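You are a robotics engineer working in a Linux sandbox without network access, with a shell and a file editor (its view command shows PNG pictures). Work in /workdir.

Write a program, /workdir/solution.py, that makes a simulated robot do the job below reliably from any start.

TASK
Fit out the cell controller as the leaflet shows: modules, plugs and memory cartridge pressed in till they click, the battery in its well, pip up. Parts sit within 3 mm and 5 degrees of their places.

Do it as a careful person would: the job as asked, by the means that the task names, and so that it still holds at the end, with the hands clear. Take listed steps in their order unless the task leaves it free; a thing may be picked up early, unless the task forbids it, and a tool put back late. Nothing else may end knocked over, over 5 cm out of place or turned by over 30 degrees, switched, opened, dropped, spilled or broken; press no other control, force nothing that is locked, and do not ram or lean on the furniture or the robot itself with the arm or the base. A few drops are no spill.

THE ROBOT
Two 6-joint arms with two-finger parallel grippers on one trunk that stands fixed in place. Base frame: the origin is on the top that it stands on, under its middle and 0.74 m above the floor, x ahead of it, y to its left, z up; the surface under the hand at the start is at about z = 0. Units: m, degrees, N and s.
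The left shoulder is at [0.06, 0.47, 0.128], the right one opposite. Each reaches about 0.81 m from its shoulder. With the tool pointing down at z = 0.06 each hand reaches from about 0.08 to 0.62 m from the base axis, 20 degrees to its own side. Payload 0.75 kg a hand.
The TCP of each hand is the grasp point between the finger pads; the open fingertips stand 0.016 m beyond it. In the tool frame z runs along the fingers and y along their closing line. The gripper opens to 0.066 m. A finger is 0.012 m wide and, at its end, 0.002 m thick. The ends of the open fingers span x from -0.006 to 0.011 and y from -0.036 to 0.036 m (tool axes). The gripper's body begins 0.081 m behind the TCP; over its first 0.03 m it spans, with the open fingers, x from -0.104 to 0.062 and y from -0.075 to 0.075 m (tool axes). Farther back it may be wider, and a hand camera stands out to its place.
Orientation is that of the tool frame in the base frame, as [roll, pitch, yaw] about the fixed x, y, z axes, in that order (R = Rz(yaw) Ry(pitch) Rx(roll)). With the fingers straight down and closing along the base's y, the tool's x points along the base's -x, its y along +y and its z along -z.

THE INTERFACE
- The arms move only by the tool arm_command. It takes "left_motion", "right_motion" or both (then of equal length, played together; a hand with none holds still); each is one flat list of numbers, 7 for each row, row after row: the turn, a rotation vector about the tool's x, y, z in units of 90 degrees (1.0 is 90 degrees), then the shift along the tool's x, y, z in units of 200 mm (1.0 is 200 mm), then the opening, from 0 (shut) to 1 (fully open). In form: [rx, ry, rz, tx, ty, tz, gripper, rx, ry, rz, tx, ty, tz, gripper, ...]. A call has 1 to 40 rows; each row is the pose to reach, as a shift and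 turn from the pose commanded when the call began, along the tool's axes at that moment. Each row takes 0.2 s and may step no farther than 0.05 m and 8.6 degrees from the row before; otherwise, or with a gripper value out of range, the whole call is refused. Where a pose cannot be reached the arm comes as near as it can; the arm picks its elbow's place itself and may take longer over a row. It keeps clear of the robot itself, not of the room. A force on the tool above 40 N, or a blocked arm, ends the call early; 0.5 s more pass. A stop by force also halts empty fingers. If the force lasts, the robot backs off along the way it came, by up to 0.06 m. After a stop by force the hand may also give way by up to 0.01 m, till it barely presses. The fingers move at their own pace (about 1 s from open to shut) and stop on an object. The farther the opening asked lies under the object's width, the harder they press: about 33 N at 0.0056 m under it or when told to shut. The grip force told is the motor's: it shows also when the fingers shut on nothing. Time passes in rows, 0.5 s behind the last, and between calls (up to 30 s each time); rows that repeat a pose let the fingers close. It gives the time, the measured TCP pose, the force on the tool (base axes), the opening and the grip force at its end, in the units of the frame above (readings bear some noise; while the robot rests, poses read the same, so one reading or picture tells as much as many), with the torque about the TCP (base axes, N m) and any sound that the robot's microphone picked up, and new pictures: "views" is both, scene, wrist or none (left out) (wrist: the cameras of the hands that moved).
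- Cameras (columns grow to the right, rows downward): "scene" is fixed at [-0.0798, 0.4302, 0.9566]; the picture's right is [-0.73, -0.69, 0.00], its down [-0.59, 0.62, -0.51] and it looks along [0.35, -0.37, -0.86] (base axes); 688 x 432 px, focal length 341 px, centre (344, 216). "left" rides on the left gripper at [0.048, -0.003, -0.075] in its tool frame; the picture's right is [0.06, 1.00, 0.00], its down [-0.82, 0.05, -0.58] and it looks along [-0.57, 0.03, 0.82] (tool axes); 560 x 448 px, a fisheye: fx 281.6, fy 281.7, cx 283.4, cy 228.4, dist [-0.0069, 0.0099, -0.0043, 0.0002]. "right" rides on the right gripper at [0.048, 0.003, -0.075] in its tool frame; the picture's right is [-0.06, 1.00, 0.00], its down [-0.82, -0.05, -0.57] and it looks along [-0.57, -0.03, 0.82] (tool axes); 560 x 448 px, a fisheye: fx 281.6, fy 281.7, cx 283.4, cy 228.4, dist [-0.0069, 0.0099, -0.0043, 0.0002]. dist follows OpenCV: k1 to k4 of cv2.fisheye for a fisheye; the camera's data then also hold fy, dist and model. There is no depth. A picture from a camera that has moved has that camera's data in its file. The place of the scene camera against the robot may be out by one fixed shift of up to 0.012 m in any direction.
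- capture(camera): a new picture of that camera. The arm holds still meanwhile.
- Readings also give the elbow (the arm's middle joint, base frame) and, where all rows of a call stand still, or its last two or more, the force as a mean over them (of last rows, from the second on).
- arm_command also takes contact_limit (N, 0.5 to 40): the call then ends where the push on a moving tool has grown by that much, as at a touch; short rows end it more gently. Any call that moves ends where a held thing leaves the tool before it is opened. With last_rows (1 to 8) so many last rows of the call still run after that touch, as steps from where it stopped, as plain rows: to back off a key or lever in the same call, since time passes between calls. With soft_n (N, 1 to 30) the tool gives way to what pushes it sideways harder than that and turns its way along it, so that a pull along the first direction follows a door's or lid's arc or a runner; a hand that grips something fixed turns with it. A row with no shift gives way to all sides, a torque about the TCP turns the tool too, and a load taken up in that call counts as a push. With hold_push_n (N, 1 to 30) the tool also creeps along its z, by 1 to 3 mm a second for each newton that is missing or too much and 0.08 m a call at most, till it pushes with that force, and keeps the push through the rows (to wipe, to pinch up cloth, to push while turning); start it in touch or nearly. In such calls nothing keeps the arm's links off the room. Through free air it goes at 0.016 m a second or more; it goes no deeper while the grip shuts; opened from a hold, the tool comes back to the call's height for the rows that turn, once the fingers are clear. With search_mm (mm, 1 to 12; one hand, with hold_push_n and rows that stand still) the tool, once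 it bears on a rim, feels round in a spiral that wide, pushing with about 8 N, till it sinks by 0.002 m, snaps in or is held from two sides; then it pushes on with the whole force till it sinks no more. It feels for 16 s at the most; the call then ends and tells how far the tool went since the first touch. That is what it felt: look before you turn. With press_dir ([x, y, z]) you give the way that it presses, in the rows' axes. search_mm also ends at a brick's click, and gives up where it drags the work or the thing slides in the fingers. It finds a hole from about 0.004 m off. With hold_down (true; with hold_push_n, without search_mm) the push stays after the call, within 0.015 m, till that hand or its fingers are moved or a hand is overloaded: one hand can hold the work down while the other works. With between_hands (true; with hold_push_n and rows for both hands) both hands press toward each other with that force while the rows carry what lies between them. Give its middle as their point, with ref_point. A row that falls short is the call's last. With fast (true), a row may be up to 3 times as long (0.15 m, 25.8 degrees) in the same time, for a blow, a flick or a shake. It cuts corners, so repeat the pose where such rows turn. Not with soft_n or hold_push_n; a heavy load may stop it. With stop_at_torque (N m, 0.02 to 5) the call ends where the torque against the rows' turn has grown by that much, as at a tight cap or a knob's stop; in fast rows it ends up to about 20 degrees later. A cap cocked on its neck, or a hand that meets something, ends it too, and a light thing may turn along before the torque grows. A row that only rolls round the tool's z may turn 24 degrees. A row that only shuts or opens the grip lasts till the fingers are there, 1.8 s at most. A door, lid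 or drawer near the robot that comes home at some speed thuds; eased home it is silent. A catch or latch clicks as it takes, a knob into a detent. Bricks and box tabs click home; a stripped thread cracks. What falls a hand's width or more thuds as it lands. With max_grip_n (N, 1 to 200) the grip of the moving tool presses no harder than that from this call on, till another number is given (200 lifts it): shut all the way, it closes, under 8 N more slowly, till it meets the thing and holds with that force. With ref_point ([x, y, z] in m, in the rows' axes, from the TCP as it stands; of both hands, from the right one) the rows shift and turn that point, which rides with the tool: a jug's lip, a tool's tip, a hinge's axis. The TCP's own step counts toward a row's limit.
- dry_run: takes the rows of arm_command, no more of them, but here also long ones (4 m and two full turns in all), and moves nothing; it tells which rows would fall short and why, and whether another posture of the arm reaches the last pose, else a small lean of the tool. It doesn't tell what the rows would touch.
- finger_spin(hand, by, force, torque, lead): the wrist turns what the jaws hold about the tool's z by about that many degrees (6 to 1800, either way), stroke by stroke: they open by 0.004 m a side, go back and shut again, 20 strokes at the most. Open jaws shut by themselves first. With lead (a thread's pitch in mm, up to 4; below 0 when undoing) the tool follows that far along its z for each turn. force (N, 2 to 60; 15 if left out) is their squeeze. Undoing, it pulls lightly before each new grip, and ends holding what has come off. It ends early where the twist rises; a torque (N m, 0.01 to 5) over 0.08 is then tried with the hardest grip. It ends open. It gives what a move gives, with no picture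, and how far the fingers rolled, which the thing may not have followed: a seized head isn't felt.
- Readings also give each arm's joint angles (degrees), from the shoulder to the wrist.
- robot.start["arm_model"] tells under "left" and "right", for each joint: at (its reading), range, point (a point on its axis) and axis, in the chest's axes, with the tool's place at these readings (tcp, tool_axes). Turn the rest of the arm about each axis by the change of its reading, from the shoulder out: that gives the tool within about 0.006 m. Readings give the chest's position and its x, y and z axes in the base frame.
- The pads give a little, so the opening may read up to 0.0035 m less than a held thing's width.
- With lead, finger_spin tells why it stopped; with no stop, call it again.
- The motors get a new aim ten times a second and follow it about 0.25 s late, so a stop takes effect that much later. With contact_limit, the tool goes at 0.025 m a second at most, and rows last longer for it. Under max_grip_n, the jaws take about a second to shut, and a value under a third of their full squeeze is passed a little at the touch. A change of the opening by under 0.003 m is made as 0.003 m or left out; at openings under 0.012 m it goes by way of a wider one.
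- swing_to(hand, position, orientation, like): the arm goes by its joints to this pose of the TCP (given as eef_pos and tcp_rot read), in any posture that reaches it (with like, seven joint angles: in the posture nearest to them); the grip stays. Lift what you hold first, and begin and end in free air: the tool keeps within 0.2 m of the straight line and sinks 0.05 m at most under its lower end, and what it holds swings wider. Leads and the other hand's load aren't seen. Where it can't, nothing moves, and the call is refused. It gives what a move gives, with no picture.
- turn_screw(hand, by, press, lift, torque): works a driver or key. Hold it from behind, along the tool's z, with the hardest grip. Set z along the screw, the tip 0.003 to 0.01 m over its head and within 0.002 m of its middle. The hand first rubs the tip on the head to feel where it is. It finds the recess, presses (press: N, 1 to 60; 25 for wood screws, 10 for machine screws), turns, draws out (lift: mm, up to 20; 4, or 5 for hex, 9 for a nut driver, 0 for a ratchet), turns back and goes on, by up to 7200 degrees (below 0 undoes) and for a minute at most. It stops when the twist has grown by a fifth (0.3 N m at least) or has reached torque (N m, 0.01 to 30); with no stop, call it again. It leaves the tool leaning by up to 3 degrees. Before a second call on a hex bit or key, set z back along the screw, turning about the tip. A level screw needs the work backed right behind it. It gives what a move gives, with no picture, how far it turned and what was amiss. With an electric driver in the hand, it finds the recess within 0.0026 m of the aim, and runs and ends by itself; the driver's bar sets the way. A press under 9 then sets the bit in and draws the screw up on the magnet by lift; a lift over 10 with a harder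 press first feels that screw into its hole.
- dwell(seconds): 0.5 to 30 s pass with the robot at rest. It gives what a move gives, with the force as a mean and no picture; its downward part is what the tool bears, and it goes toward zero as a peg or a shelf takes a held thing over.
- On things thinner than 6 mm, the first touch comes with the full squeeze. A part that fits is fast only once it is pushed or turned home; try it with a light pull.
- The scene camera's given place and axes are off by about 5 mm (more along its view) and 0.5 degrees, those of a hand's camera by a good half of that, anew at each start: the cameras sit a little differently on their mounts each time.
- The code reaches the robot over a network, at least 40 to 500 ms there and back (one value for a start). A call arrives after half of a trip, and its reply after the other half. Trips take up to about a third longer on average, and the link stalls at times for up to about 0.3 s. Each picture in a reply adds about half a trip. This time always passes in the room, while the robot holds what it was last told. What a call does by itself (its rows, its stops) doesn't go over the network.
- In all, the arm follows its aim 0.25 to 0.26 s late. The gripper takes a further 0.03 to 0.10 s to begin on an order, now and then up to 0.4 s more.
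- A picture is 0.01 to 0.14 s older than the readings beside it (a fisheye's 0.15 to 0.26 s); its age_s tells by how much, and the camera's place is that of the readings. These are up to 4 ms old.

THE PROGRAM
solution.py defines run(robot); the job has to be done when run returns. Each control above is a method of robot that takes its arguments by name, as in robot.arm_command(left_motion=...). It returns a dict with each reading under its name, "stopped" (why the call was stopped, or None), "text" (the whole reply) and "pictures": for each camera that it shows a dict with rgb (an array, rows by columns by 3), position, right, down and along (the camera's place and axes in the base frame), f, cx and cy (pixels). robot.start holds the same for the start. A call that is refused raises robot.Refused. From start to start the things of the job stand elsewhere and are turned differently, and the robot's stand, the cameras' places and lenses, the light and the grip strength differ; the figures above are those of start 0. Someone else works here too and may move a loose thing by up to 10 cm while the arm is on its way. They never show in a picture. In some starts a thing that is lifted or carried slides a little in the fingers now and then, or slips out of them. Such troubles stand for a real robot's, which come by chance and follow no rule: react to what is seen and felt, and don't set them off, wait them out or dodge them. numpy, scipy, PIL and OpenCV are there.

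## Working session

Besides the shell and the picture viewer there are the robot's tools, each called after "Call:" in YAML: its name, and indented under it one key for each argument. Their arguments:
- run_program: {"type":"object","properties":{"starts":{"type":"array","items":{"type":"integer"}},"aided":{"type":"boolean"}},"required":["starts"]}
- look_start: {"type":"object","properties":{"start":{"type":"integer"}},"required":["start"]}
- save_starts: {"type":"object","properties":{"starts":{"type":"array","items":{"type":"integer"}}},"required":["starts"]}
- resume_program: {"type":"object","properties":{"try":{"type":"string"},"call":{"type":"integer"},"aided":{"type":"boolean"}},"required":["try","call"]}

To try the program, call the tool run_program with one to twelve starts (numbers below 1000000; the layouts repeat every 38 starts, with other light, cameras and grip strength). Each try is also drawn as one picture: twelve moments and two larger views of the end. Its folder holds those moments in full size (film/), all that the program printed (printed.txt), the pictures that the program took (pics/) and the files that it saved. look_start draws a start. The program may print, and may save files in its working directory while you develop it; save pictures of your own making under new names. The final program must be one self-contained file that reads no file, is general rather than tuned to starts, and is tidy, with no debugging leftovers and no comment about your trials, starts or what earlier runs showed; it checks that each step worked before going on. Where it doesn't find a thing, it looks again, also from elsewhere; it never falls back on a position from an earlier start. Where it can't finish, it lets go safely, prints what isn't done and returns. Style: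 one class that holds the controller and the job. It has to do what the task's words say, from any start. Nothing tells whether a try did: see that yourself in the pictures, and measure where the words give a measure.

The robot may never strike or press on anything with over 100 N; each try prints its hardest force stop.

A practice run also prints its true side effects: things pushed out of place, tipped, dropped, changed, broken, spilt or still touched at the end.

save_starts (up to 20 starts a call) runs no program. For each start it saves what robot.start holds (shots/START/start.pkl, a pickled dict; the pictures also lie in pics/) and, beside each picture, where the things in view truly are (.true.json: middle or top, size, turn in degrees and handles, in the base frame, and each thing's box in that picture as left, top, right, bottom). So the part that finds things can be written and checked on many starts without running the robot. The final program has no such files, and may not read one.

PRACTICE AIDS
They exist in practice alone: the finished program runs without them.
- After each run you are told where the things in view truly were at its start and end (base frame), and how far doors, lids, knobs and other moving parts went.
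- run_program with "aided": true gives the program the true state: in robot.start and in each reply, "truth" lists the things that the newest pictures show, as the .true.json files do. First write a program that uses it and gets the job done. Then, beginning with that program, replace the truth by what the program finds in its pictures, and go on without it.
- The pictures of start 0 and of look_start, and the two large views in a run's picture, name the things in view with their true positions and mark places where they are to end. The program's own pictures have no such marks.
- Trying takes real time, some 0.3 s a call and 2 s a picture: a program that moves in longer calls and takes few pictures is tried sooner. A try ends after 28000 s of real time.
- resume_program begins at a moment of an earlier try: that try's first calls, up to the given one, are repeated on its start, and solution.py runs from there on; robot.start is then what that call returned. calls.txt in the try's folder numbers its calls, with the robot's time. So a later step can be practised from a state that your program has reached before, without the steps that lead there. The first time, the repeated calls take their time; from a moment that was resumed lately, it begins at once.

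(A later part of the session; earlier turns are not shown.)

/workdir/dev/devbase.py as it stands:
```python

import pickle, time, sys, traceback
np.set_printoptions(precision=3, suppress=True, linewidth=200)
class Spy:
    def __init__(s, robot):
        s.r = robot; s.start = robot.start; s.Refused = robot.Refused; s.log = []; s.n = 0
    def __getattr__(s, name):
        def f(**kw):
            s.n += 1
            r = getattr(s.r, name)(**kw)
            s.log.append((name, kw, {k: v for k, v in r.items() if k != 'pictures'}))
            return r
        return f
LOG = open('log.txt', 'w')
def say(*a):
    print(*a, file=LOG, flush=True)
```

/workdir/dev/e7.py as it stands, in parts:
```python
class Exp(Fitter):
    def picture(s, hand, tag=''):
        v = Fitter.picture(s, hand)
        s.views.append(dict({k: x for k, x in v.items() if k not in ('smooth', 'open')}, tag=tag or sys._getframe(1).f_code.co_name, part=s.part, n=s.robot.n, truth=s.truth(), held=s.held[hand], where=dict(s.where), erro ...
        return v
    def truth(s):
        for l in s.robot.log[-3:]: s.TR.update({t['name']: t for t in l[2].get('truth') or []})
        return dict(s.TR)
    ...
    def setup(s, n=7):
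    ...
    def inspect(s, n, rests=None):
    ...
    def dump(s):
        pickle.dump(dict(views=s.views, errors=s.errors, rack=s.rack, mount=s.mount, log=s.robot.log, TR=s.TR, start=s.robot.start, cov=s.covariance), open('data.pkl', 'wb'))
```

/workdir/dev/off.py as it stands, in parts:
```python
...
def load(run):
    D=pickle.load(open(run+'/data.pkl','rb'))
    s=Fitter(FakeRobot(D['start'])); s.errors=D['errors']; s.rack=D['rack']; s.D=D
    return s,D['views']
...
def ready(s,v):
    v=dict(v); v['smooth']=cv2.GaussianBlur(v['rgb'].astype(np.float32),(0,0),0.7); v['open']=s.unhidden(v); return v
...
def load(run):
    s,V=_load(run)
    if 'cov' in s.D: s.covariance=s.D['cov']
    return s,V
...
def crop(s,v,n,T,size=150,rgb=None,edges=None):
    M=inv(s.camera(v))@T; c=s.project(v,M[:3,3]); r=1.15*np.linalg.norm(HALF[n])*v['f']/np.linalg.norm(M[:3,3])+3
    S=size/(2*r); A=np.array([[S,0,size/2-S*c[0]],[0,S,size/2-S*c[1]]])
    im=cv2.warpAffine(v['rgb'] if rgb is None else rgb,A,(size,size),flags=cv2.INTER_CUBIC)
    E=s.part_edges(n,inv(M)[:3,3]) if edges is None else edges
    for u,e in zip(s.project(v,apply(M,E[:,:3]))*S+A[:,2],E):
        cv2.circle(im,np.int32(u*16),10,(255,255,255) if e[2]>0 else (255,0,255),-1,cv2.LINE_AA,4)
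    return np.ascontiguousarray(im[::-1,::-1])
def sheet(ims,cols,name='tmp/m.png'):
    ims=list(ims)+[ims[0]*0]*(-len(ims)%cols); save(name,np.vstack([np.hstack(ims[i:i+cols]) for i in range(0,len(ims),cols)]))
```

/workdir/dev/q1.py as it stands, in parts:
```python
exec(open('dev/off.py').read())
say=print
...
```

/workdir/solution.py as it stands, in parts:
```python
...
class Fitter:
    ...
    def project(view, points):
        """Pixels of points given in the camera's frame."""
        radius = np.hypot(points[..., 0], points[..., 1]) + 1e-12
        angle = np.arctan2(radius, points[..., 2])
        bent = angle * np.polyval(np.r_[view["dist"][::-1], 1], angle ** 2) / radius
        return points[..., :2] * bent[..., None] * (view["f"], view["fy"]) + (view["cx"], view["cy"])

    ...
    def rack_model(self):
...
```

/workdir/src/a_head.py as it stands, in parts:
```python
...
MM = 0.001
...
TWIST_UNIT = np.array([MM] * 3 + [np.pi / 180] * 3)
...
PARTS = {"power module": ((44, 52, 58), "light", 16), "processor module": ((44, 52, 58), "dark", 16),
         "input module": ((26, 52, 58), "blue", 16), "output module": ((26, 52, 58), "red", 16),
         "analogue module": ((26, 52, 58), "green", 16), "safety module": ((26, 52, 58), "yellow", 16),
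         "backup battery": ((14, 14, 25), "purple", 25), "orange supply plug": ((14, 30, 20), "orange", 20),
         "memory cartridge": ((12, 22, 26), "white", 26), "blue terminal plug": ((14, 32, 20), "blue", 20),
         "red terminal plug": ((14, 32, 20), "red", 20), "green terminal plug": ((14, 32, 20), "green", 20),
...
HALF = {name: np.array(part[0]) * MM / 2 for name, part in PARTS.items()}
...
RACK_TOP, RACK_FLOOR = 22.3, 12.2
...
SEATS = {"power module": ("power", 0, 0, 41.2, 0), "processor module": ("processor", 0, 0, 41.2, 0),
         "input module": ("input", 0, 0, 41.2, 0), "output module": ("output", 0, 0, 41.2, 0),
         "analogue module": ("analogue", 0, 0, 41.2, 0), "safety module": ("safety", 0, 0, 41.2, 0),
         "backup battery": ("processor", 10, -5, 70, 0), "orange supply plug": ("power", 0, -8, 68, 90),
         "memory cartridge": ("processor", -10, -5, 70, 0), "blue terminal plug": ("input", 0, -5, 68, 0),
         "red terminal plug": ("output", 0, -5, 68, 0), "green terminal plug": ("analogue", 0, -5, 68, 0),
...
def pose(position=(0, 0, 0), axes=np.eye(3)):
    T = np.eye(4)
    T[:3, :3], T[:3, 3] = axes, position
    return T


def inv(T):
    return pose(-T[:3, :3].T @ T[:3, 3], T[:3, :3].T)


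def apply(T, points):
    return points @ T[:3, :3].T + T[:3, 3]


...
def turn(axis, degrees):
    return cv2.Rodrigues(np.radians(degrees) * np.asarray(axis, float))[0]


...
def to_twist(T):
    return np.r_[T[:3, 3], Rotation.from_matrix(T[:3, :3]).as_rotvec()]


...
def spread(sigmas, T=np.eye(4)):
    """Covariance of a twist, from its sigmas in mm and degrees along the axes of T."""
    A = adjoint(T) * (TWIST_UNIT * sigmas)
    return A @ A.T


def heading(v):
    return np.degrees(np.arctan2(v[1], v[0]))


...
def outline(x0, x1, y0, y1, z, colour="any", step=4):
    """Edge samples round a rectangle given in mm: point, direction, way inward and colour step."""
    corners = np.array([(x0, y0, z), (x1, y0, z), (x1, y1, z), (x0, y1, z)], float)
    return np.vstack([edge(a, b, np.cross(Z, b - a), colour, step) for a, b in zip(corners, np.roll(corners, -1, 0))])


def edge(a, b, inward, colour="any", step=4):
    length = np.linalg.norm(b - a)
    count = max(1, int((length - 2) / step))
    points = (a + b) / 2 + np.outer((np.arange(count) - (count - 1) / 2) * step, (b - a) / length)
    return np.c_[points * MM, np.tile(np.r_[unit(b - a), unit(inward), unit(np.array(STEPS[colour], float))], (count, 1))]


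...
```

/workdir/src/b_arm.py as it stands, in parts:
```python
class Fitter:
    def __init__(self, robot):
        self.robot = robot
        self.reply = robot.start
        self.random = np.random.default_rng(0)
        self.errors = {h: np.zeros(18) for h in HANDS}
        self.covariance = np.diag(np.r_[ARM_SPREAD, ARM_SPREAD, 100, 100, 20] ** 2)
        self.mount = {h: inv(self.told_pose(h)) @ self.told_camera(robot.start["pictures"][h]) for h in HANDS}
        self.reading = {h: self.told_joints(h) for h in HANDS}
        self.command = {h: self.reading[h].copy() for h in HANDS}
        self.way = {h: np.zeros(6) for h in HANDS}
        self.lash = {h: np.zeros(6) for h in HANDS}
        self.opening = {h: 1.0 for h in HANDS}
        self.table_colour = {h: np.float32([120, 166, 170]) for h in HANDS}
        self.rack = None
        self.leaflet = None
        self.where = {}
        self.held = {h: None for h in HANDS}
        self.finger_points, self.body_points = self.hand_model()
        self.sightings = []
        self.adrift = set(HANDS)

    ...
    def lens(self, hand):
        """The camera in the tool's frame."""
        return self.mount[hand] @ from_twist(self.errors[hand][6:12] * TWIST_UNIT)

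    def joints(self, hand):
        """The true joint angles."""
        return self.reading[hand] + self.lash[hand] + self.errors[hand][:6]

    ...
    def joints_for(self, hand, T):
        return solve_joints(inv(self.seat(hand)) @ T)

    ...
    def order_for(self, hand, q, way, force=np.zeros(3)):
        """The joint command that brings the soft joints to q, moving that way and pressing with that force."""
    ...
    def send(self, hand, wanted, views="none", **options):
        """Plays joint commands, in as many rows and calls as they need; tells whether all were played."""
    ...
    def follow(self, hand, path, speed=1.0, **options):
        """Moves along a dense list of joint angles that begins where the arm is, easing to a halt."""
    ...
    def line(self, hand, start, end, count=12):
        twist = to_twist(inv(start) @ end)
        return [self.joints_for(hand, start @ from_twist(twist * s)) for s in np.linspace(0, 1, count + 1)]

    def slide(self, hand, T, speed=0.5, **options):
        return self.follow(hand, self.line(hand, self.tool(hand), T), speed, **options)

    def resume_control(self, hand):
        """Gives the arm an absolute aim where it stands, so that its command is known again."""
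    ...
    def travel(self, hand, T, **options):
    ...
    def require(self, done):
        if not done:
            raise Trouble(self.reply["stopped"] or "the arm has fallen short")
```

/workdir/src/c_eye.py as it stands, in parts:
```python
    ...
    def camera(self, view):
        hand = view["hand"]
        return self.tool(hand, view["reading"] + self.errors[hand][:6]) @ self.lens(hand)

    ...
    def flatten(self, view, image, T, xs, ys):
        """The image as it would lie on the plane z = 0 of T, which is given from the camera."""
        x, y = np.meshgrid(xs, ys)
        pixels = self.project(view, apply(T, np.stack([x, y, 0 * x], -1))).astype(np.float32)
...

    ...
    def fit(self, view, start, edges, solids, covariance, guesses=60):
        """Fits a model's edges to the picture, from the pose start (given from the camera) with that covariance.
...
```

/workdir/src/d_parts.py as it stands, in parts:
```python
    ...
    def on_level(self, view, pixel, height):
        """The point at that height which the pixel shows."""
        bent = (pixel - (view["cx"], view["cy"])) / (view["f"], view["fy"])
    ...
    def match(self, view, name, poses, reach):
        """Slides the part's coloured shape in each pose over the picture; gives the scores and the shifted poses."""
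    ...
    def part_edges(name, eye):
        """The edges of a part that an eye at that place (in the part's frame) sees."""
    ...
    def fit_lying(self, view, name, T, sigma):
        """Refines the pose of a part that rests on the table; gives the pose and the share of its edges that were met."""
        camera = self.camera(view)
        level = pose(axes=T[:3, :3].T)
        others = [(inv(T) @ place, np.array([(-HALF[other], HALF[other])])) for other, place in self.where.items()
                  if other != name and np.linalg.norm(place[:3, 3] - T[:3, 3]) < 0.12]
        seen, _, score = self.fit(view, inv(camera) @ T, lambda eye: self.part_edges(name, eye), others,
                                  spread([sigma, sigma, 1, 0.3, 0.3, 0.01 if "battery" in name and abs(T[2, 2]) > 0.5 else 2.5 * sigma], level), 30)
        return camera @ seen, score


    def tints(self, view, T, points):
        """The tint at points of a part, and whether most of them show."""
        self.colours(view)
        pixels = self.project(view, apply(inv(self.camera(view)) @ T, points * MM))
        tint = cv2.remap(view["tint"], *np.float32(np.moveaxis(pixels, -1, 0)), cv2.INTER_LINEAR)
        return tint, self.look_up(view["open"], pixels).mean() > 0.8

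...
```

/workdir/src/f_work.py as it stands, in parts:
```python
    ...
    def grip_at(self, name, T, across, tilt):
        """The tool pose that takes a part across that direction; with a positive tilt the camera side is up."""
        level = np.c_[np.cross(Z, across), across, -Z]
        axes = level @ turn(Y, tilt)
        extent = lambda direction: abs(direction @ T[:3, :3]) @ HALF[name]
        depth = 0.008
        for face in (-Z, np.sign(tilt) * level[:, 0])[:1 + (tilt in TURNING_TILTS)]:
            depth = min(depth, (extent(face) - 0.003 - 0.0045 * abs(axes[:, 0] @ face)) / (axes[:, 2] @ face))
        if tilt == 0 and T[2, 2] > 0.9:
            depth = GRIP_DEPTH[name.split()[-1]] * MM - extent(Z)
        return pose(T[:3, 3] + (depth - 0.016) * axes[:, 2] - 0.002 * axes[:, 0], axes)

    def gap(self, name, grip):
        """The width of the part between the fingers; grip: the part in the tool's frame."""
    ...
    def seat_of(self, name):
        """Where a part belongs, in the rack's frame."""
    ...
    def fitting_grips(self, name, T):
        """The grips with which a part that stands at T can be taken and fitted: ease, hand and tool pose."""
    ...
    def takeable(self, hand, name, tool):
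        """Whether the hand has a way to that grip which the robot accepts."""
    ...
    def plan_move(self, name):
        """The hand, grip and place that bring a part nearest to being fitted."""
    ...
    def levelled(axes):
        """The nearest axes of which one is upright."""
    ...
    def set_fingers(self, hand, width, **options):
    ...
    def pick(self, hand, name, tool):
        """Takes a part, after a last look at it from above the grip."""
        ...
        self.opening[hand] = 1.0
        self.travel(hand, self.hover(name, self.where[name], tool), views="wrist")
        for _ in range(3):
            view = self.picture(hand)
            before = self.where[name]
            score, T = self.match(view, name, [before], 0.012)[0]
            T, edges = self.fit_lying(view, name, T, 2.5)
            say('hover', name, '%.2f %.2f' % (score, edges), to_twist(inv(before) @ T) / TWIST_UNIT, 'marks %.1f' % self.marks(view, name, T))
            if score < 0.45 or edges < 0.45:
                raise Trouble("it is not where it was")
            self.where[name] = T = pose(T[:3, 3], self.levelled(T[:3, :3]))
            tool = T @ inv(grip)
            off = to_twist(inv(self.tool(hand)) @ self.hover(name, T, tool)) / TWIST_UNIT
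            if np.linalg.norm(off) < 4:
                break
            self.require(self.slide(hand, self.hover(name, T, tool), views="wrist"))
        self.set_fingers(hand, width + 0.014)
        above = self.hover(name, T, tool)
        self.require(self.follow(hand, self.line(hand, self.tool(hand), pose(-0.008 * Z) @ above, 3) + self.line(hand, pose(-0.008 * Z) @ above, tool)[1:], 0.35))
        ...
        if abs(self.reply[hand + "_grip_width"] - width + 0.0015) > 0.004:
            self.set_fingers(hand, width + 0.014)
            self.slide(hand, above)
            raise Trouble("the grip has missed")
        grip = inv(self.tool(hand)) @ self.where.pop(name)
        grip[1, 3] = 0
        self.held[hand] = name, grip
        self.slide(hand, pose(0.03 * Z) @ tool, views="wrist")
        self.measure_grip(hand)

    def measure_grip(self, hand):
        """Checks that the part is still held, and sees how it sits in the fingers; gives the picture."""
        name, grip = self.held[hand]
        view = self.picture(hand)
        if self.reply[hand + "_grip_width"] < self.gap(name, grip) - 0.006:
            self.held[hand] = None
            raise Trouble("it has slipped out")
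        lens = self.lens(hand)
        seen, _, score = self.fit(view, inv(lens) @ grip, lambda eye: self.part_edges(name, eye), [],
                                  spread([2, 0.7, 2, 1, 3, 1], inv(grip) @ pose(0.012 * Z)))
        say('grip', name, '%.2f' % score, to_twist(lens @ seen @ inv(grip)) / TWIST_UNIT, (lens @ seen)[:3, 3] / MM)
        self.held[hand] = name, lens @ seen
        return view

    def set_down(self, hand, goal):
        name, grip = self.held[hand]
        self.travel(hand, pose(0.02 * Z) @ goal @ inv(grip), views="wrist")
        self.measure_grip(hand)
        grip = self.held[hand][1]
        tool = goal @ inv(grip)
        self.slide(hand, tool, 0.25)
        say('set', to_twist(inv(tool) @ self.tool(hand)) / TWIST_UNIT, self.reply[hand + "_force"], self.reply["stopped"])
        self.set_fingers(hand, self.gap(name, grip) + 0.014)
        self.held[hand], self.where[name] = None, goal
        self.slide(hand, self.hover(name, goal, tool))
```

Call:
run_program:
  starts: [3,8,1]
  aided: true

```text
start 3: the program ran to its end; ended at 426 s after 187 calls; force stops 0; side effects: none; picture: runs/013_start3/film.png
truly, at the start (base frame, m): backup battery middle [0.381, 0.391, 0.013], turned -153.0 degrees; power module middle [0.279, 0.297, 0.022], turned 109.0 degrees; processor module middle [0.093, -0.086, 0.022], turned 22.0 degrees; input module middle [0.164, 0.03, 0.013], turned 102.0 degrees; output module middle [0.142, -0.341, 0.013], turned 12.0 degrees; analogue module middle [0.301, -0.401, 0.013], turned -29.0 degrees; safety module middle [0.191, -0.088, 0.013], turned -107.0 degrees; blue terminal plug middle [0.39, -0.132, 0.007], turned 126.0 degrees; red terminal plug middle [0.225, -0.304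, 0.007], turned 95.0 degrees; green terminal plug middle [0.563, -0.405, 0.007], turned 51.0 degrees; yellow terminal plug middle [0.436, -0.432, 0.007], turned -150.0 degrees; orange supply plug middle [0.386, 0.021, 0.007], turned 123.0 degrees; memory cartridge middle [0.304, 0.208, 0.006], turned -65.0 degrees; leaflet middle [0.554, 0.01, 0.133], turned -86.0 degrees
truly, at the end (base frame, m): backup battery middle [0.381, 0.391, 0.013], turned -153.0 degrees; power module middle [0.294, 0.119, 0.029], turned -156.0 degrees; processor module middle [0.111, -0.106, 0.022], turned 169.0 degrees; input module middle [0.151, -0.004, 0.013], turned -114.0 degrees; output module middle [0.191, -0.186, 0.013], turned 41.0 degrees; analogue module middle [0.278, -0.246, 0.029], turned -35.0 degrees; safety module middle [0.19, -0.083, 0.013], turned 152.0 degrees; blue terminal plug middle [0.39, -0.132, 0.007], turned 126.0 degrees; red terminal plug middle [0.225, -0.304, 0.007], turned 95.0 degrees; green terminal plug middle [0.563, -0.405, 0.007], turned 51.0 degrees; yellow terminal plug middle [0.436, -0.432, 0.007], turned -150.0 degrees; orange supply plug middle [0.386, 0.021, 0.007], turned 123.0 degrees; memory cartridge middle [0.27, 0.205, 0.013], turned 48.0 degrees
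orange supply plug no grip is free
blue terminal plug no grip is free
red terminal plug no grip is free
green terminal plug no grip is free
yellow terminal plug no grip is free

start 8: the program ran to its end; ended at 471 s after 218 calls; force stops 0; side effects: none; picture: runs/013_start8/film.png
truly, at the start (base frame, m): backup battery middle [0.14, 0.181, 0.013], turned -172.0 degrees; power module middle [0.45, 0.458, 0.022], turned 26.0 degrees; processor module middle [0.375, 0.213, 0.022], turned -156.0 degrees; input module middle [0.41, 0.326, 0.013], turned 154.0 degrees; output module middle [0.11, -0.052, 0.013], turned -80.0 degrees; analogue module middle [0.211, -0.298, 0.013], turned -45.0 degrees; safety module middle [0.325, -0.248, 0.013], turned 163.0 degrees; blue terminal plug middle [0.328, 0.061, 0.007], turned 58.0 degrees; red terminal plug middle [0.379, -0.133, 0.007], turned -82.0 degrees; green terminal plug middle [0.377, -0.335, 0.007], turned -18.0 degrees; yellow terminal plug middle [0.297, -0.413, 0.007], turned 12.0 degrees; orange supply plug middle [0.081, 0.217, 0.007], turned -152.0 degrees; memory cartridge middle [0.167, 0.266, 0.006], turned 102.0 degrees; leaflet middle [0.556, 0.035, 0.133], turned -97.0 degrees
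truly, at the end (base frame, m): backup battery middle [0.14, 0.181, 0.013], turned -172.0 degrees; power module middle [0.257, 0.223, 0.022], turned 12.0 degrees; processor module middle [0.34, 0.128, 0.022], turned 27.0 degrees; input module middle [0.149, 0.061, 0.013], turned 171.0 degrees; output module middle [0.136, -0.055, 0.013], turned 161.0 degrees; analogue module middle [0.224, -0.164, 0.029], turned 154.0 degrees; safety module middle [0.309, -0.155, 0.029], turned 66.0 degrees; blue terminal plug middle [0.328, 0.061, 0.007], turned 58.0 degrees; red terminal plug middle [0.379, -0.133, 0.007], turned -82.0 degrees; green terminal plug middle [0.352, -0.062, 0.01], turned 150.0 degrees; yellow terminal plug middle [0.169, -0.145, 0.007], turned 48.0 degrees; orange supply plug middle [0.081, 0.217, 0.007], turned -152.0 degrees; memory cartridge middle [0.153, 0.124, 0.006], turned -19.0 degrees; leaflet middle [0.556, 0.035, 0.133], turned -97.0 degrees
orange supply plug no grip is free
blue terminal plug no grip is free
red terminal plug no grip is free

start 1: the program ran to its end; ended at 596 s after 264 calls; force stops 0; side effects: none; picture: runs/013_start1/film.png
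truly, at the start (base frame, m): backup battery middle [0.118, 0.17, 0.013], turned -84.0 degrees; power module middle [0.35, 0.156, 0.022], turned -74.0 degrees; processor module middle [0.43, 0.332, 0.022], turned -140.0 degrees; input module middle [0.284, 0.252, 0.013], turned 108.0 degrees; output module middle [0.287, -0.261, 0.013], turned 150.0 degrees; analogue module middle [0.407, -0.375, 0.013], turned 20.0 degrees; safety module middle [0.401, -0.189, 0.013], turned 74.0 degrees; blue terminal plug middle [0.393, -0.273, 0.007], turned 173.0 degrees; red terminal plug middle [0.253, 0.133, 0.007], turned 151.0 degrees; green terminal plug middle [0.124, -0.351, 0.007], turned -166.0 degrees; yellow terminal plug middle [0.329, -0.464, 0.007], turned -9.0 degrees; orange supply plug middle [0.358, 0.282, 0.007], turned 57.0 degrees; memory cartridge middle [0.183, 0.244, 0.006], turned 109.0 degrees; leaflet middle [0.569, -0.033, 0.133], turned -92.0 degrees
truly, at the end (base frame, m): backup battery middle [0.118, 0.17, 0.013], turned -84.0 degrees; power module middle [0.319, 0.152, 0.029], turned -153.0 degrees; processor module middle [0.386, 0.001, 0.029], turned -177.0 degrees; input module middle [0.204, 0.021, 0.029], turned -139.0 degrees; output module middle [0.284, -0.25, 0.029], turned -46.0 degrees; analogue module middle [0.19, -0.149, 0.013], turned -72.0 degrees; safety module middle [0.403, -0.157, 0.013], turned 84.0 degrees; blue terminal plug middle [0.392, -0.061, 0.007], turned 79.0 degrees; red terminal plug middle [0.185, -0.042, 0.007], turned 131.0 degrees; green terminal plug middle [0.19, -0.229, 0.007], turned 1.0 degrees; yellow terminal plug middle [0.34, -0.305, 0.007], turned 148.0 degrees; orange supply plug middle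 [0.198, 0.135, 0.007], turned -90.0 degrees; memory cartridge middle [0.261, 0.245, 0.013], turned 27.0 degrees; leaflet middle [0.569, -0.033, 0.133], turned -92.0 degrees
```

```bash
cd /workdir && cat > dev/q2.py <<'E'
exec(open('dev/off.py').read())
ims=[]
for k in (3,8,1):
    s,V=load(f'runs/013_start{k}')
    for v in V:
        if v['tag']=='stood' and v['fit'][2,2]>.9:
            n=v['part']; v=ready(s,v); M=inv(s.camera(v))@v['fit']; h=HALF[n]
            r=0.03 if 'module' in n else 0.018
            im=s.flatten(v,v['rgb'],M@pose(h*Z),np.linspace(-r,r,240),np.linspace(r,-r,240)).astype(float)
            im=np.ascontiguousarray(np.clip(255*(im/255)**.6,0,255).astype(np.uint8)); t=s.D['TR'][n]
            cv2.putText(im,'%d %s %d/%d'%(k,n[:6],heading(v['fit'][:3,0]),v['truth'][n]['yaw']),(1,10),0,.4,(255,255,0)); ims.append(im)
sheet(ims,7)
E
python3 dev/q2.py; grep -h -A9 "^plan.*tilt \(35\|-55\)" runs/013_start1/log.txt | cut -c1-150 | head -40
```

```text
plan power module left tilt 35 [0.355 0.148] [0.325 0.149 0.029] 0.9999999999999986 cpu 0.2
hover power module 0.94 0.72 [-0.065  0.204 -1.588  0.404 -0.021 -0.006] marks 15.8
down [-0.172 -0.933 -0.246 -0.017  0.11   0.123]
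shut 0.0514 32.0 [2.1, -4.7, 6.8]
grip power module 0.75 [ 0.576  0.443 -1.371  0.335 -1.343 -0.526] [2.5   0.379 6.437]
grip power module 0.60 [ 0.38  -0.102 -0.698 -0.165 -4.865 -0.046] [2.326 0.294 5.927]
set [-3.171 -0.924 -3.789  0.292 -0.807  0.269] [-2.4, -3.2, 12.0] None
stood 0.82 0.73 [ 2.744 -0.284 -0.548  0.014  0.063  0.915] [0.319, 0.152, 0.029] -153.0 0 yaw -153.85121714847472
stood 0.81 0.79 [3.142 0.667 0.358 0.092 0.243 1.02 ] [0.319, 0.152, 0.029] -153.0 0 yaw -153.74599083363236
inspect processor module (0.8936505913734436, np.float64(0.6926389994443223), np.float64(10.68060136223844))
plan processor module left tilt 35 [0.438 0.326] [ 0.388 -0.005  0.029] 0.9999999999999992 cpu 0.6
hover processor module 0.93 0.75 [-0.032  0.646 -0.686 -0.29   0.055  0.002] marks 3.5
down [-0.038  0.204 -0.619 -0.065 -0.272 -0.116]
shut 0.0512 32.7 [-3.5, 0.6, 5.5]
grip processor module 0.80 [ 0.244  0.331 -0.913  0.14   1.042  0.232] [2.447 0.321 6.897]
grip processor module 0.78 [ 0.148  0.053 -0.574  0.035 -2.679 -0.033] [2.269 0.368 6.429]
set [-1.375 -1.365 -1.476  0.218 -0.272  0.399] [-3.7, 5.5, 5.2] None
stood 0.85 0.72 [ 0.685  1.633 -1.28  -0.016 -0.049 -0.889] [0.385, 0.0, 0.029] -176.0 0 yaw -177.7935347800373
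stood 0.59 0.83 [ 0.199  2.199  0.5   -0.004  0.28  -0.698] [0.385, 0.0, 0.029] -176.0 0 yaw -177.60229255886776
inspect input module (0.7336937189102173, np.float64(0.8162770466463398), np.float64(10.001443990614442))
plan input module left tilt 35 [0.291 0.247] [0.207 0.018 0.029] 1.0 cpu 0.2
hover input module 0.77 0.66 [ 0.178 -1.334 -0.753 -0.136 -0.021 -0.007] marks 6.0
hover input module 0.78 0.61 [ 0.216  0.534 -0.003 -0.084 -0.014 -0.013] marks 6.3
down [-0.477  0.02  -0.577  0.073 -0.302 -0.081]
shut 0.051 32.9 [1.7, -1.2, 0.7]
grip input module 0.72 [ 0.999  0.294 -1.437  0.041  0.2    0.027] [3.815 0.289 6.59 ]
grip input module 0.72 [-0.135  0.021  0.515  0.128 -0.404  0.072] [3.633 0.3   7.133]
set [-1.444  0.157 -0.231 -0.087 -0.169 -0.046] [-1.0, 3.2, 6.2] None
stood 0.10 0.74 [ 0.434 -0.023 -0.381  0.004  0.09   0.136] [0.204, 0.021, 0.029] -139.0 0 yaw -140.07380780886606
stood 0.29 0.81 [ 0.293  0.184 -1.077 -0.003  0.247  0.234] [0.204, 0.021, 0.029] -139.0 0 yaw -139.97600272757035
--
plan output module right tilt -55 [ 0.282 -0.265] [ 0.28  -0.254  0.029] 1.0000000000000004 cpu 0.5
hover output module 0.70 0.73 [ 0.344  1.323 -1.463 -0.737 -0.047  0.048] marks 8.6
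down [-0.812  0.616  0.377  0.026 -0.003 -0.022]
shut 0.051 32.3 [-5.4, -1.3, 3.4]
grip output module 0.81 [-1.032  0.036  0.071  0.142  1.377  0.036] [1.77  0.021 6.87 ]
grip output module 0.93 [ 0.375  0.071 -0.81   0.048  0.072 -0.074] [2.153 0.084 6.058]
set [ 0.657 -0.94   0.605  0.276  0.357 -0.103] [-0.4, -0.4, 3.5] None
stood 0.05 0.94 [ 0.129 -0.871  0.052 -0.014 -0.007  0.022] [0.284, -0.25, 0.029] -46.0 0 yaw -47.13234158799646
stood 0.60 0.80 [-0.569 -1.296 -1.591 -0.004  0.179  0.146] [0.284, -0.25, 0.029] -46.0 0 yaw -47.00801973040748
```

View /workdir/tmp/m.png

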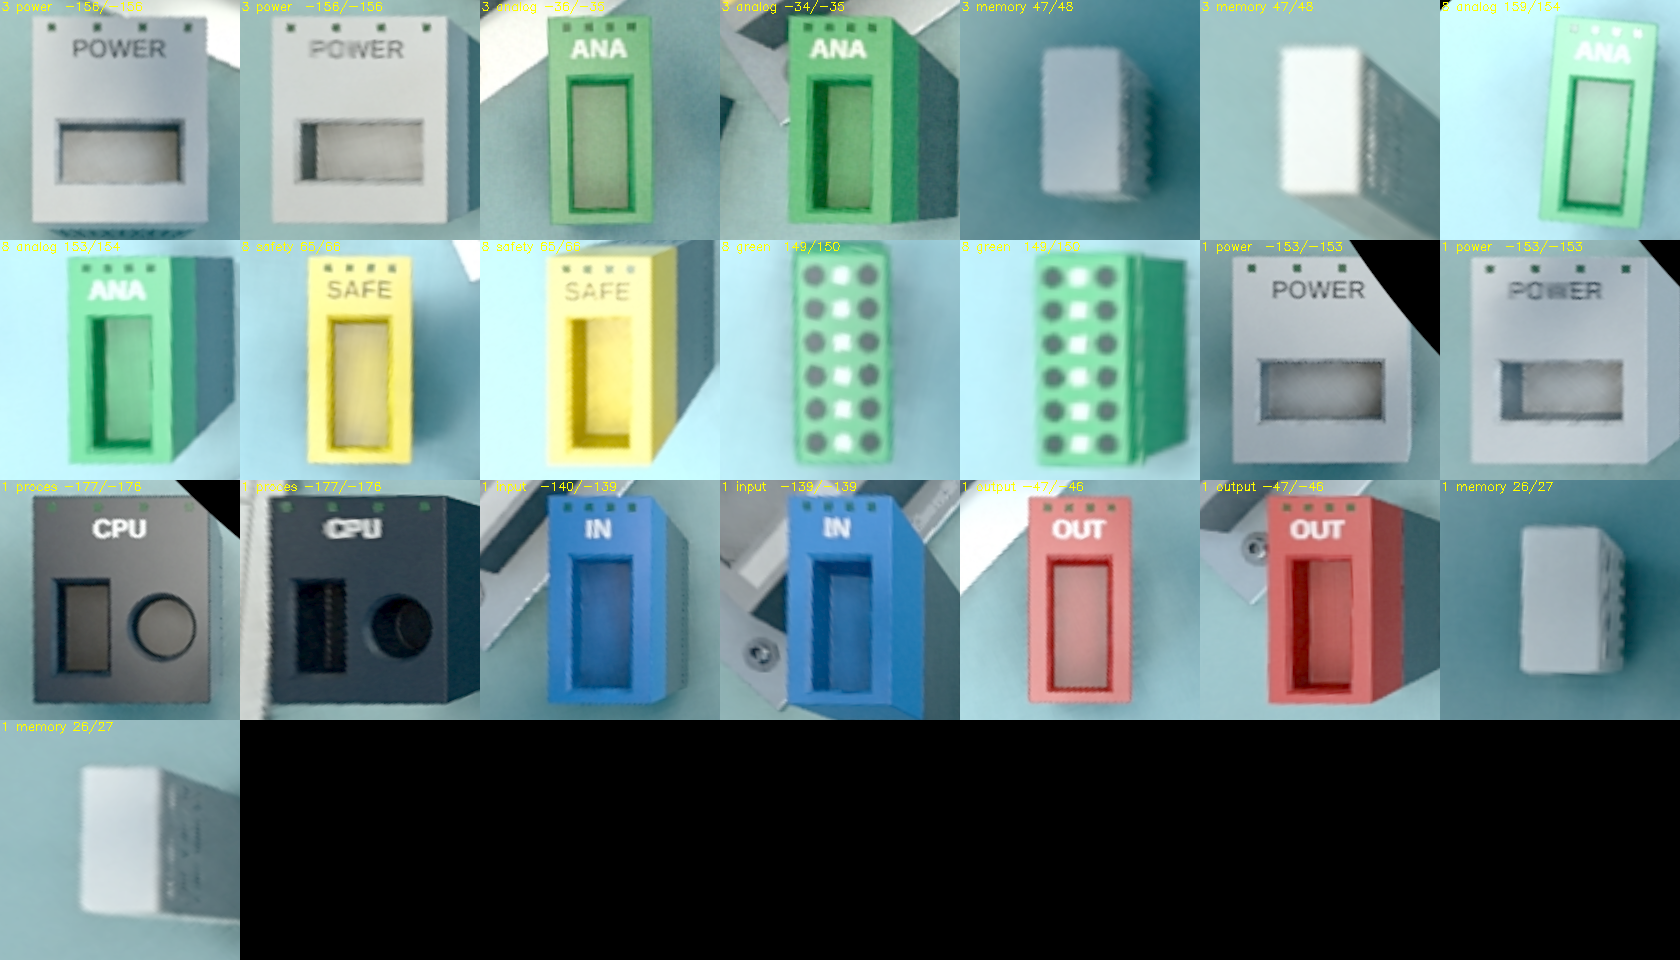

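```bash
cd /workdir && cat > dev/q3.py <<'E'
exec(open('dev/off.py').read())
ims=[]
for k in (1,8):
    s,V=load(f'runs/013_start{k}')
    for v in V:
        if v['tag']=='measure_grip' and len(ims)<28:
            n,grip=v['held']; v=ready(s,v); lens=s.lens(v['hand'])
            seen,_,sc=s.fit(v,inv(lens)@grip,lambda eye:s.part_edges(n,eye),[],spread([2,.7,2,1,3,1],inv(grip)@pose(.012*Z)))
            g=(255*(v['rgb']/255)**.55).astype(np.uint8)
            im=crop(s,v,n,s.camera(v)@seen,240,g); d=to_twist(lens@seen@inv(grip))/TWIST_UNIT
            cv2.putText(im,'%d %.2f p%.1f'%(k,sc,d[4]),(1,10),0,.4,(255,255,0)); ims.append(im)
sheet(ims,7)
E
python3 dev/q3.py && echo ok
```

```text
ok
```

View /workdir/tmp/m.png

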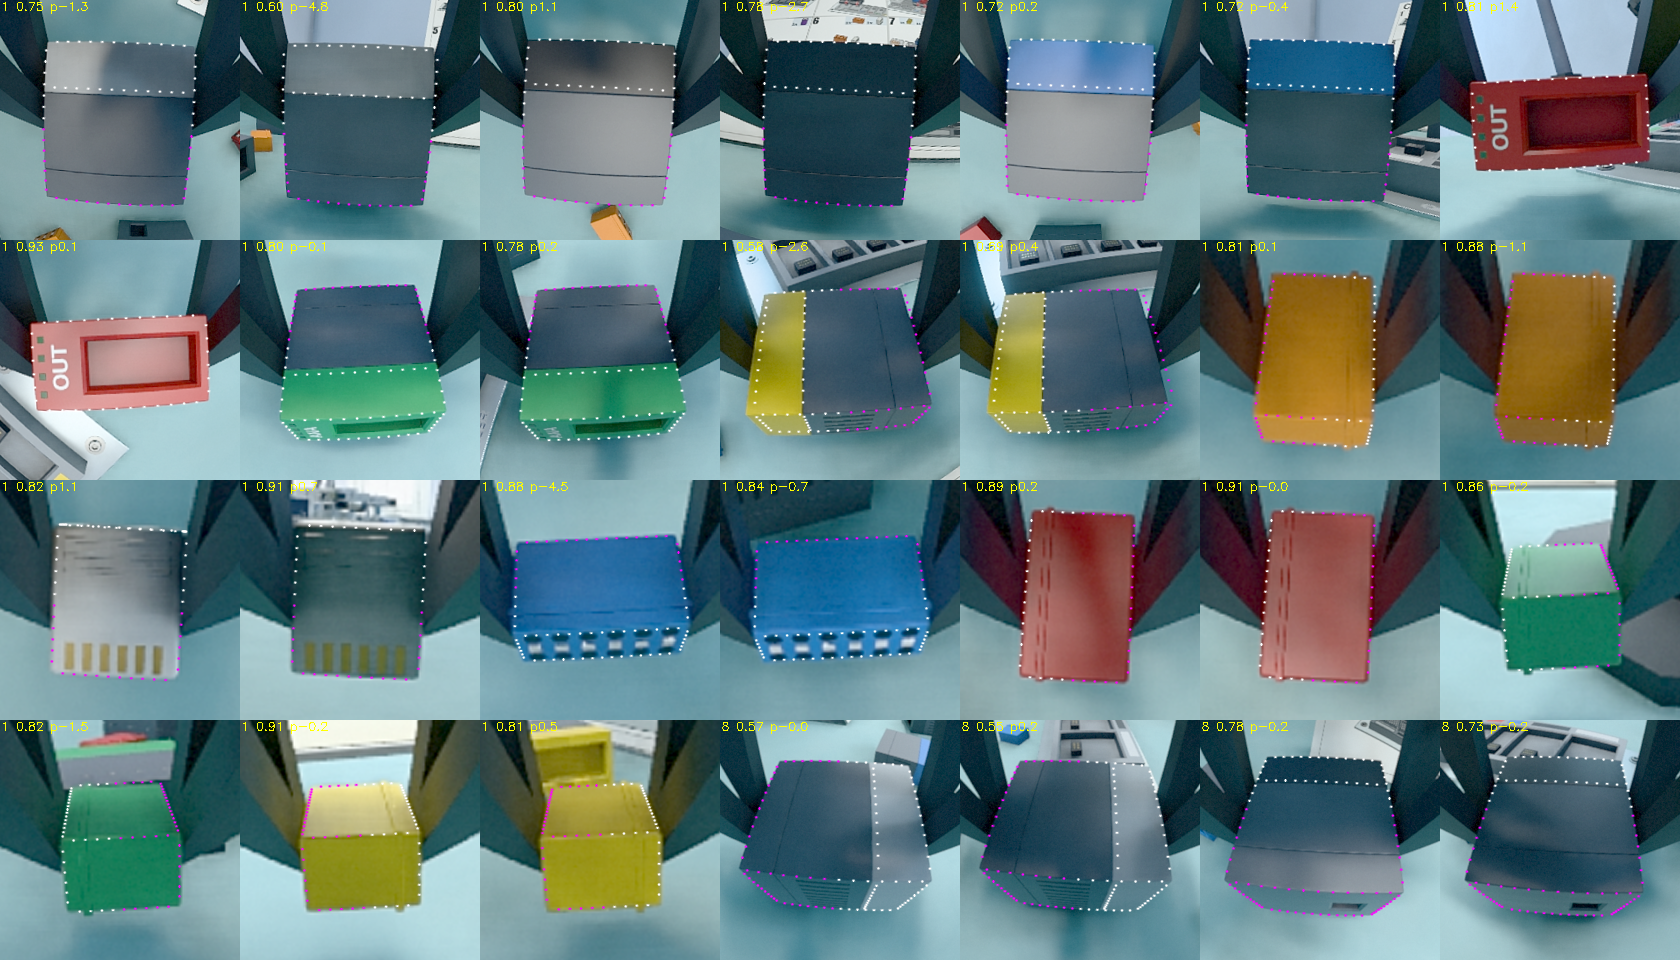

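```bash
cd /workdir && cat > dev/q4.py <<'E'
exec(open('dev/off.py').read())
import collections
R=collections.defaultdict(list)
for run in ('013_start1','013_start8','013_start3','010_start8','010_start3'):
    s,V=load(f'runs/{run}')
    for v in V:
        n=v['part']
        if v['tag']!='pick': continue
        v=ready(s,v); T=v['where'][n]
        if abs(T[2,0])<.9: continue
        T=pose((*T[:2,3],HALF[n][0]),T[:3,:3]); cam=s.camera(v)
        T=s.match(v,n,[T],.01)[0][1]
        seen,_,sc=s.fit(v,inv(cam)@T,lambda eye:s.part_edges(n,eye),[],spread([2,2,.05,.05,.05,3],pose(axes=T[:3,:3].T)))
        h=HALF[n]; eye=inv(seen)[:3,3]
        if eye[0]<.06: continue
        F=seen@pose((h[0],0,0),np.array([Y,Z,X]).T); g=np.arange(-.04,.04,.0001)
        im=np.log(s.flatten(v,v['smooth'],F,g,g)+12)
        def step(prof,at,w=.002):
            d=np.linalg.norm(prof[2:]-prof[:-2],axis=1); gg=g[1:-1]; m=abs(gg-at)<w; d=cv2.GaussianBlur(d[None],(0,0),2)[0]
            return gg[m][d[m].argmax()]*1000
        pz=im[:,abs(g)<.5*h[1]].mean(1); py=im[(g<h[2]-.017)&(g>-.6*h[2])].mean(0) if 'module' in n else im[(g<.2*h[2])&(g>-.6*h[2])].mean(0)
        top,bot=step(pz,h[2]),step(pz,-h[2]); l,r=step(py,-h[1]),step(py,h[1])
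        o=[top-bot,r-l,eye[0]*1000-h[0]*1000]
        if 'module' in n: o+=[top-step(pz,h[2]-.016)]
        R[n.split()[-1]+str(int(h[0]*2000))+str(int(h[1]*2000))].append(o)
for k,x in R.items(): print(k,len(x),np.median(x,0),np.percentile(x,75,0)-np.percentile(x,25,0))
E
python3 dev/q4.py
```

```text
module4452 8 [ 57.5    51.4   102.148  17.55 ] [ 0.775  0.475 12.048  0.85 ]
module2652 23 [ 58.1    51.5   112.424  18.   ] [ 0.8    0.55  30.583  1.35 ]
plug1430 1 [ 20.5    30.6   110.676] [0. 0. 0.]
cartridge1222 5 [ 25.9    21.9   113.163] [ 0.2    0.3   12.064]
plug1432 14 [ 20.     31.9   115.045] [ 1.05   0.275 41.903]
```

```bash
cd /workdir && python3 - <<'E'
import re
p='src/a_head.py'; t=open(p).read()
t=re.sub(r'", 16\)','", 18)',t)
t=t.replace('("processor", 10, -5, 70, 0)','("processor", 10.8, -6.7, 70, 0)').replace('("processor", -10, -5, 70, 0)','("processor", -9.5, -6.7, 70, 0)').replace('0, -5, 68, 0','0, -6.1, 68, 0')
open(p,'w').write(t)
p='src/d_parts.py'; t=open(p).read()
a=t.index('        seen, _, score = self.fit(view, inv(camera) @ T, lambda eye'); b=t.index('    def tints')
t=t[:a]+'''        spin = 0.01 if "battery" in name and abs(T[2, 2]) > 0.5 else 2.5 * sigma
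        seen, _, score = self.fit(view, inv(camera) @ T, lambda eye: self.part_edges(name, eye), others,
                                  spread([sigma, sigma, 0.7, 0.3, 0.3, spin], level), 30)
        axes = self.levelled((camera @ seen)[:3, :3])
        return pose(self.on_level(view, self.project(view, seen[:3, 3]), T[2, 3]), axes), score

'''+t[b:]
open(p,'w').write(t)
p='src/f_work.py'; t=open(p).read()
t=t.replace("self.where[name] = T = pose(T[:3, 3], self.levelled(T[:3, :3]))","self.where[name] = T")
t=t.replace("(extent(face) - 0.003 - 0.0045","(extent(face) - 0.0032 - 0.0047")
a=t.index('        seen, _, score = self.fit(view, inv(lens) @ grip'); b=t.index('    def set_down')
t=t[:a]+'''        fits = [self.fit(view, inv(lens) @ grip, lambda eye: self.part_edges(name, eye), [], spread(sigmas, inv(grip) @ pose(0.012 * Z)))
                for sigmas in ([0.8, 0.5, 0.8, 0.4, 0.5, 0.4], [3, 0.7, 3, 1, 3, 1])]
        seen, _, score = fits[int(fits[1][2] > fits[0][2] + 0.08)]
        say('grip', name, '%.2f %.2f' % (fits[0][2], fits[1][2]), to_twist(lens @ seen @ inv(grip)) / TWIST_UNIT, (lens @ seen)[:3, 3] / MM)
        self.held[hand] = name, lens @ seen
        return view

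'''+t[b:]
t+='''
    # ---------------------------------------------------------------- fitting

    def socket_edges(self, name):
        """The rims of the sockets in a module's top."""
        edges = []
        for other, (slot, x, y, _, yaw) in SEATS.items():
            if "module" not in other and name.startswith(slot):
                dx, dy, _ = abs(turn(Z, yaw)) @ HALF[other] / MM + 1.4
                if "battery" in other:
                    ring = [np.array([x, y, 29]) + dx * turn(Z, a)[:, 0] for a in range(0, 361, 20)]
                    edges += [edge(a, b, np.cross(Z, b - a)) for a, b in zip(ring, ring[1:])]
                else:
                    edges.append(outline(x - dx, x + dx, y - dy, y + dy, 29, step=3))
        return edges

    def fit_assembly(self, view, start, sigmas, names, rack=True):
        """Fits the rack, or only the named parts in it, to the picture; gives what fit gives."""
        rack_edges, boxes = self.rack_model()
        solids = [(pose(), boxes)] + [(self.seat_of(name), np.array([(-HALF[name], HALF[name])])) for name in self.fitted]
        if self.held[view["hand"]]:
            name, grip = self.held[view["hand"]]
            solids.append((inv(start) @ inv(self.lens(view["hand"])) @ grip, np.array([(-HALF[name] - MM, HALF[name] + MM)])))

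        def edges(eye):
            found = [rack_edges] if rack else []
            for name in names:
                T = self.seat_of(name)
                own = np.vstack([self.part_edges(name, apply(inv(T), eye))] + (self.socket_edges(name) if "module" in name else []))
                found.append(np.c_[apply(T, own[:, :3]), own[:, 3:6] @ T[:3, :3].T, own[:, 6:9] @ T[:3, :3].T, own[:, 9:]])
            return np.vstack(found)
        return self.fit(view, start, edges, solids, spread(sigmas, pose(apply(inv(start), 0.1 * Z))))

    def sight_seat(self, view, name):
        """Where the part's seat is, as this picture shows it."""
        camera = self.camera(view)
        seen, _, score = self.fit_assembly(view, inv(camera) @ self.rack, [1.5, 1.5, 1.2, 0.4, 0.4, 0.4], self.fitted)
        note = 'rack %.2f %s' % (score, to_twist(inv(self.rack @ self.seat_of(name)) @ camera @ seen @ self.seat_of(name)) / TWIST_UNIT)
        if "module" not in name:
            first = seen
            seen, _, score = self.fit_assembly(view, seen, [0.6, 0.6, 0.2, 0.1, 0.1, 0.5], [SEATS[name][0] + " module"], False)
            note += ' module %.2f %s' % (score, to_twist(inv(first @ self.seat_of(name)) @ seen @ self.seat_of(name)) / TWIST_UNIT)
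        say(note)
        return camera @ seen @ self.seat_of(name)

    def insert(self, hand):
        name, grip = self.held[hand]
        seat = self.rack @ self.seat_of(name)
        if "battery" in name:
            grip = self.held[hand][1]
        bottom = seat[2, 3] - HALF[name][2]
        entry = (RACK_TOP if "module" in name else 70.2) * MM - bottom
        rises = [entry + 0.005] if "module" not in name else [0.066, entry + 0.005]
        self.travel(hand, pose((rises[0] + 0.012 * ("module" not in name)) * Z) @ seat @ inv(grip), views="wrist")
        for rise in rises[-1:] * 4:
            view = self.measure_grip(hand)
            seat = self.sight_seat(view, name)
            end = seat @ inv(self.held[hand][1])
            off = to_twist(inv(seat) @ self.tool(hand) @ self.held[hand][1] @ pose(-HALF[name] * Z)) / TWIST_UNIT
            say('off', off, 'true', self.truth()[name]['centre'])
            if np.hypot(*off[:2]) < 0.6 and off[2] < (rise - HALF[name][2]) / MM + 2:
                break
            above = pose((rise + 0.008) * Z) @ end
            self.require(self.follow(hand, self.line(hand, self.tool(hand), above, 4) + self.line(hand, above, pose(rise * Z) @ end, 4)[1:], 0.3, views="wrist"))
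        self.slide(hand, pose(0.002 * Z) @ end, 0.15)
        q = self.joints_for(hand, end)
        clicked = False
        for force in range(0, 40, 4):
            say('push', force, to_twist(inv(seat) @ self.tool(hand) @ self.held[hand][1]) / TWIST_UNIT, self.reply[hand + "_force"], self.extra())
            if 'click' in self.reply['text'] or self.reply['stopped']:
                clicked = 'click' in self.reply['text']
                break
            self.send(hand, [self.order_for(hand, q, self.way[hand], -force * Z)] * 2)
        if hand in self.adrift:
            self.resume_control(hand)
        self.send(hand, [self.order_for(hand, self.joints(hand), 0)] * 2)
        self.set_fingers(hand, self.gap(name, grip) + 0.008)
        self.held[hand], self.where[name] = None, self.rack @ self.seat_of(name)
        self.fitted.append(name)
        self.slide(hand, pose(0.04 * Z) @ self.tool(hand), views="wrist")
        self.picture(hand)
        t = self.truth()[name]
        say('END', name, clicked, t['centre'], t['yaw'], t['tilt'], self.where[name][:3, 3], heading(self.where[name][:3, 0]))
'''
open(p,'w').write(t)
p='src/b_arm.py'; t=open(p).read()
t=t.replace("        self.where = {}\n","        self.where = {}\n        self.fitted = []\n"); open(p,'w').write(t)
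E
cat >> dev/e7.py <<'E'
    def extra(s):
        import re
        return ' | '.join(l for l in s.reply['text'].split('\n') if not re.match(r'(t:|left_|right_|chest|left joints|right joints|truth)', l))[:200]
E
cat > dev/e9run.py <<'E'
def run(robot):
    s = Exp(Spy(robot)); r = s.random.uniform
    try:
        s.setup()
        for n in list(PARTS):
            s.part = n
            if 'module' not in n and SEATS[n][0] + ' module' not in s.fitted: continue
            try:
                s.inspect(n)
                for k in range(5):
                    t = time.process_time()
                    g = [x for x in sorted(s.fitting_grips(n, s.where[n]), key=lambda x: -x[0])[:3] if s.takeable(x[1], n, x[2])]
                    if g:
                        say('FIT', n, g[0][1])
                        s.pick(g[0][1], n, g[0][2]); s.insert(g[0][1]); break
                    hand, tool, goal = s.plan_move(n)
                    say('plan', n, hand, 'tilt %.0f' % np.degrees(np.arcsin(tool[2, 0])), s.where[n][:2, 3], goal[:3, 3], round(goal[2, 2]), 'cpu %.1f' % (time.process_time() - t))
                    s.pick(hand, n, tool)
                    s.set_down(hand, goal)
            except Trouble as e:
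                say('TROUBLE', n, e); print(n, e)
                if any(s.held.values()): break
    except Exception:
        say(traceback.format_exc()); print('exception')
    finally:
        s.dump()
E
python3 - <<'E'
p='/workdir/src/f_work.py'; t=open(p).read()
t=t.replace("            if score < 0.45 or edges < 0.45:","            if edges < 0.5:")
open(p,'w').write(t)
E
cat src/*.py dev/devbase.py dev/e7.py dev/e9run.py > solution.py
```

```text
(no output)
```

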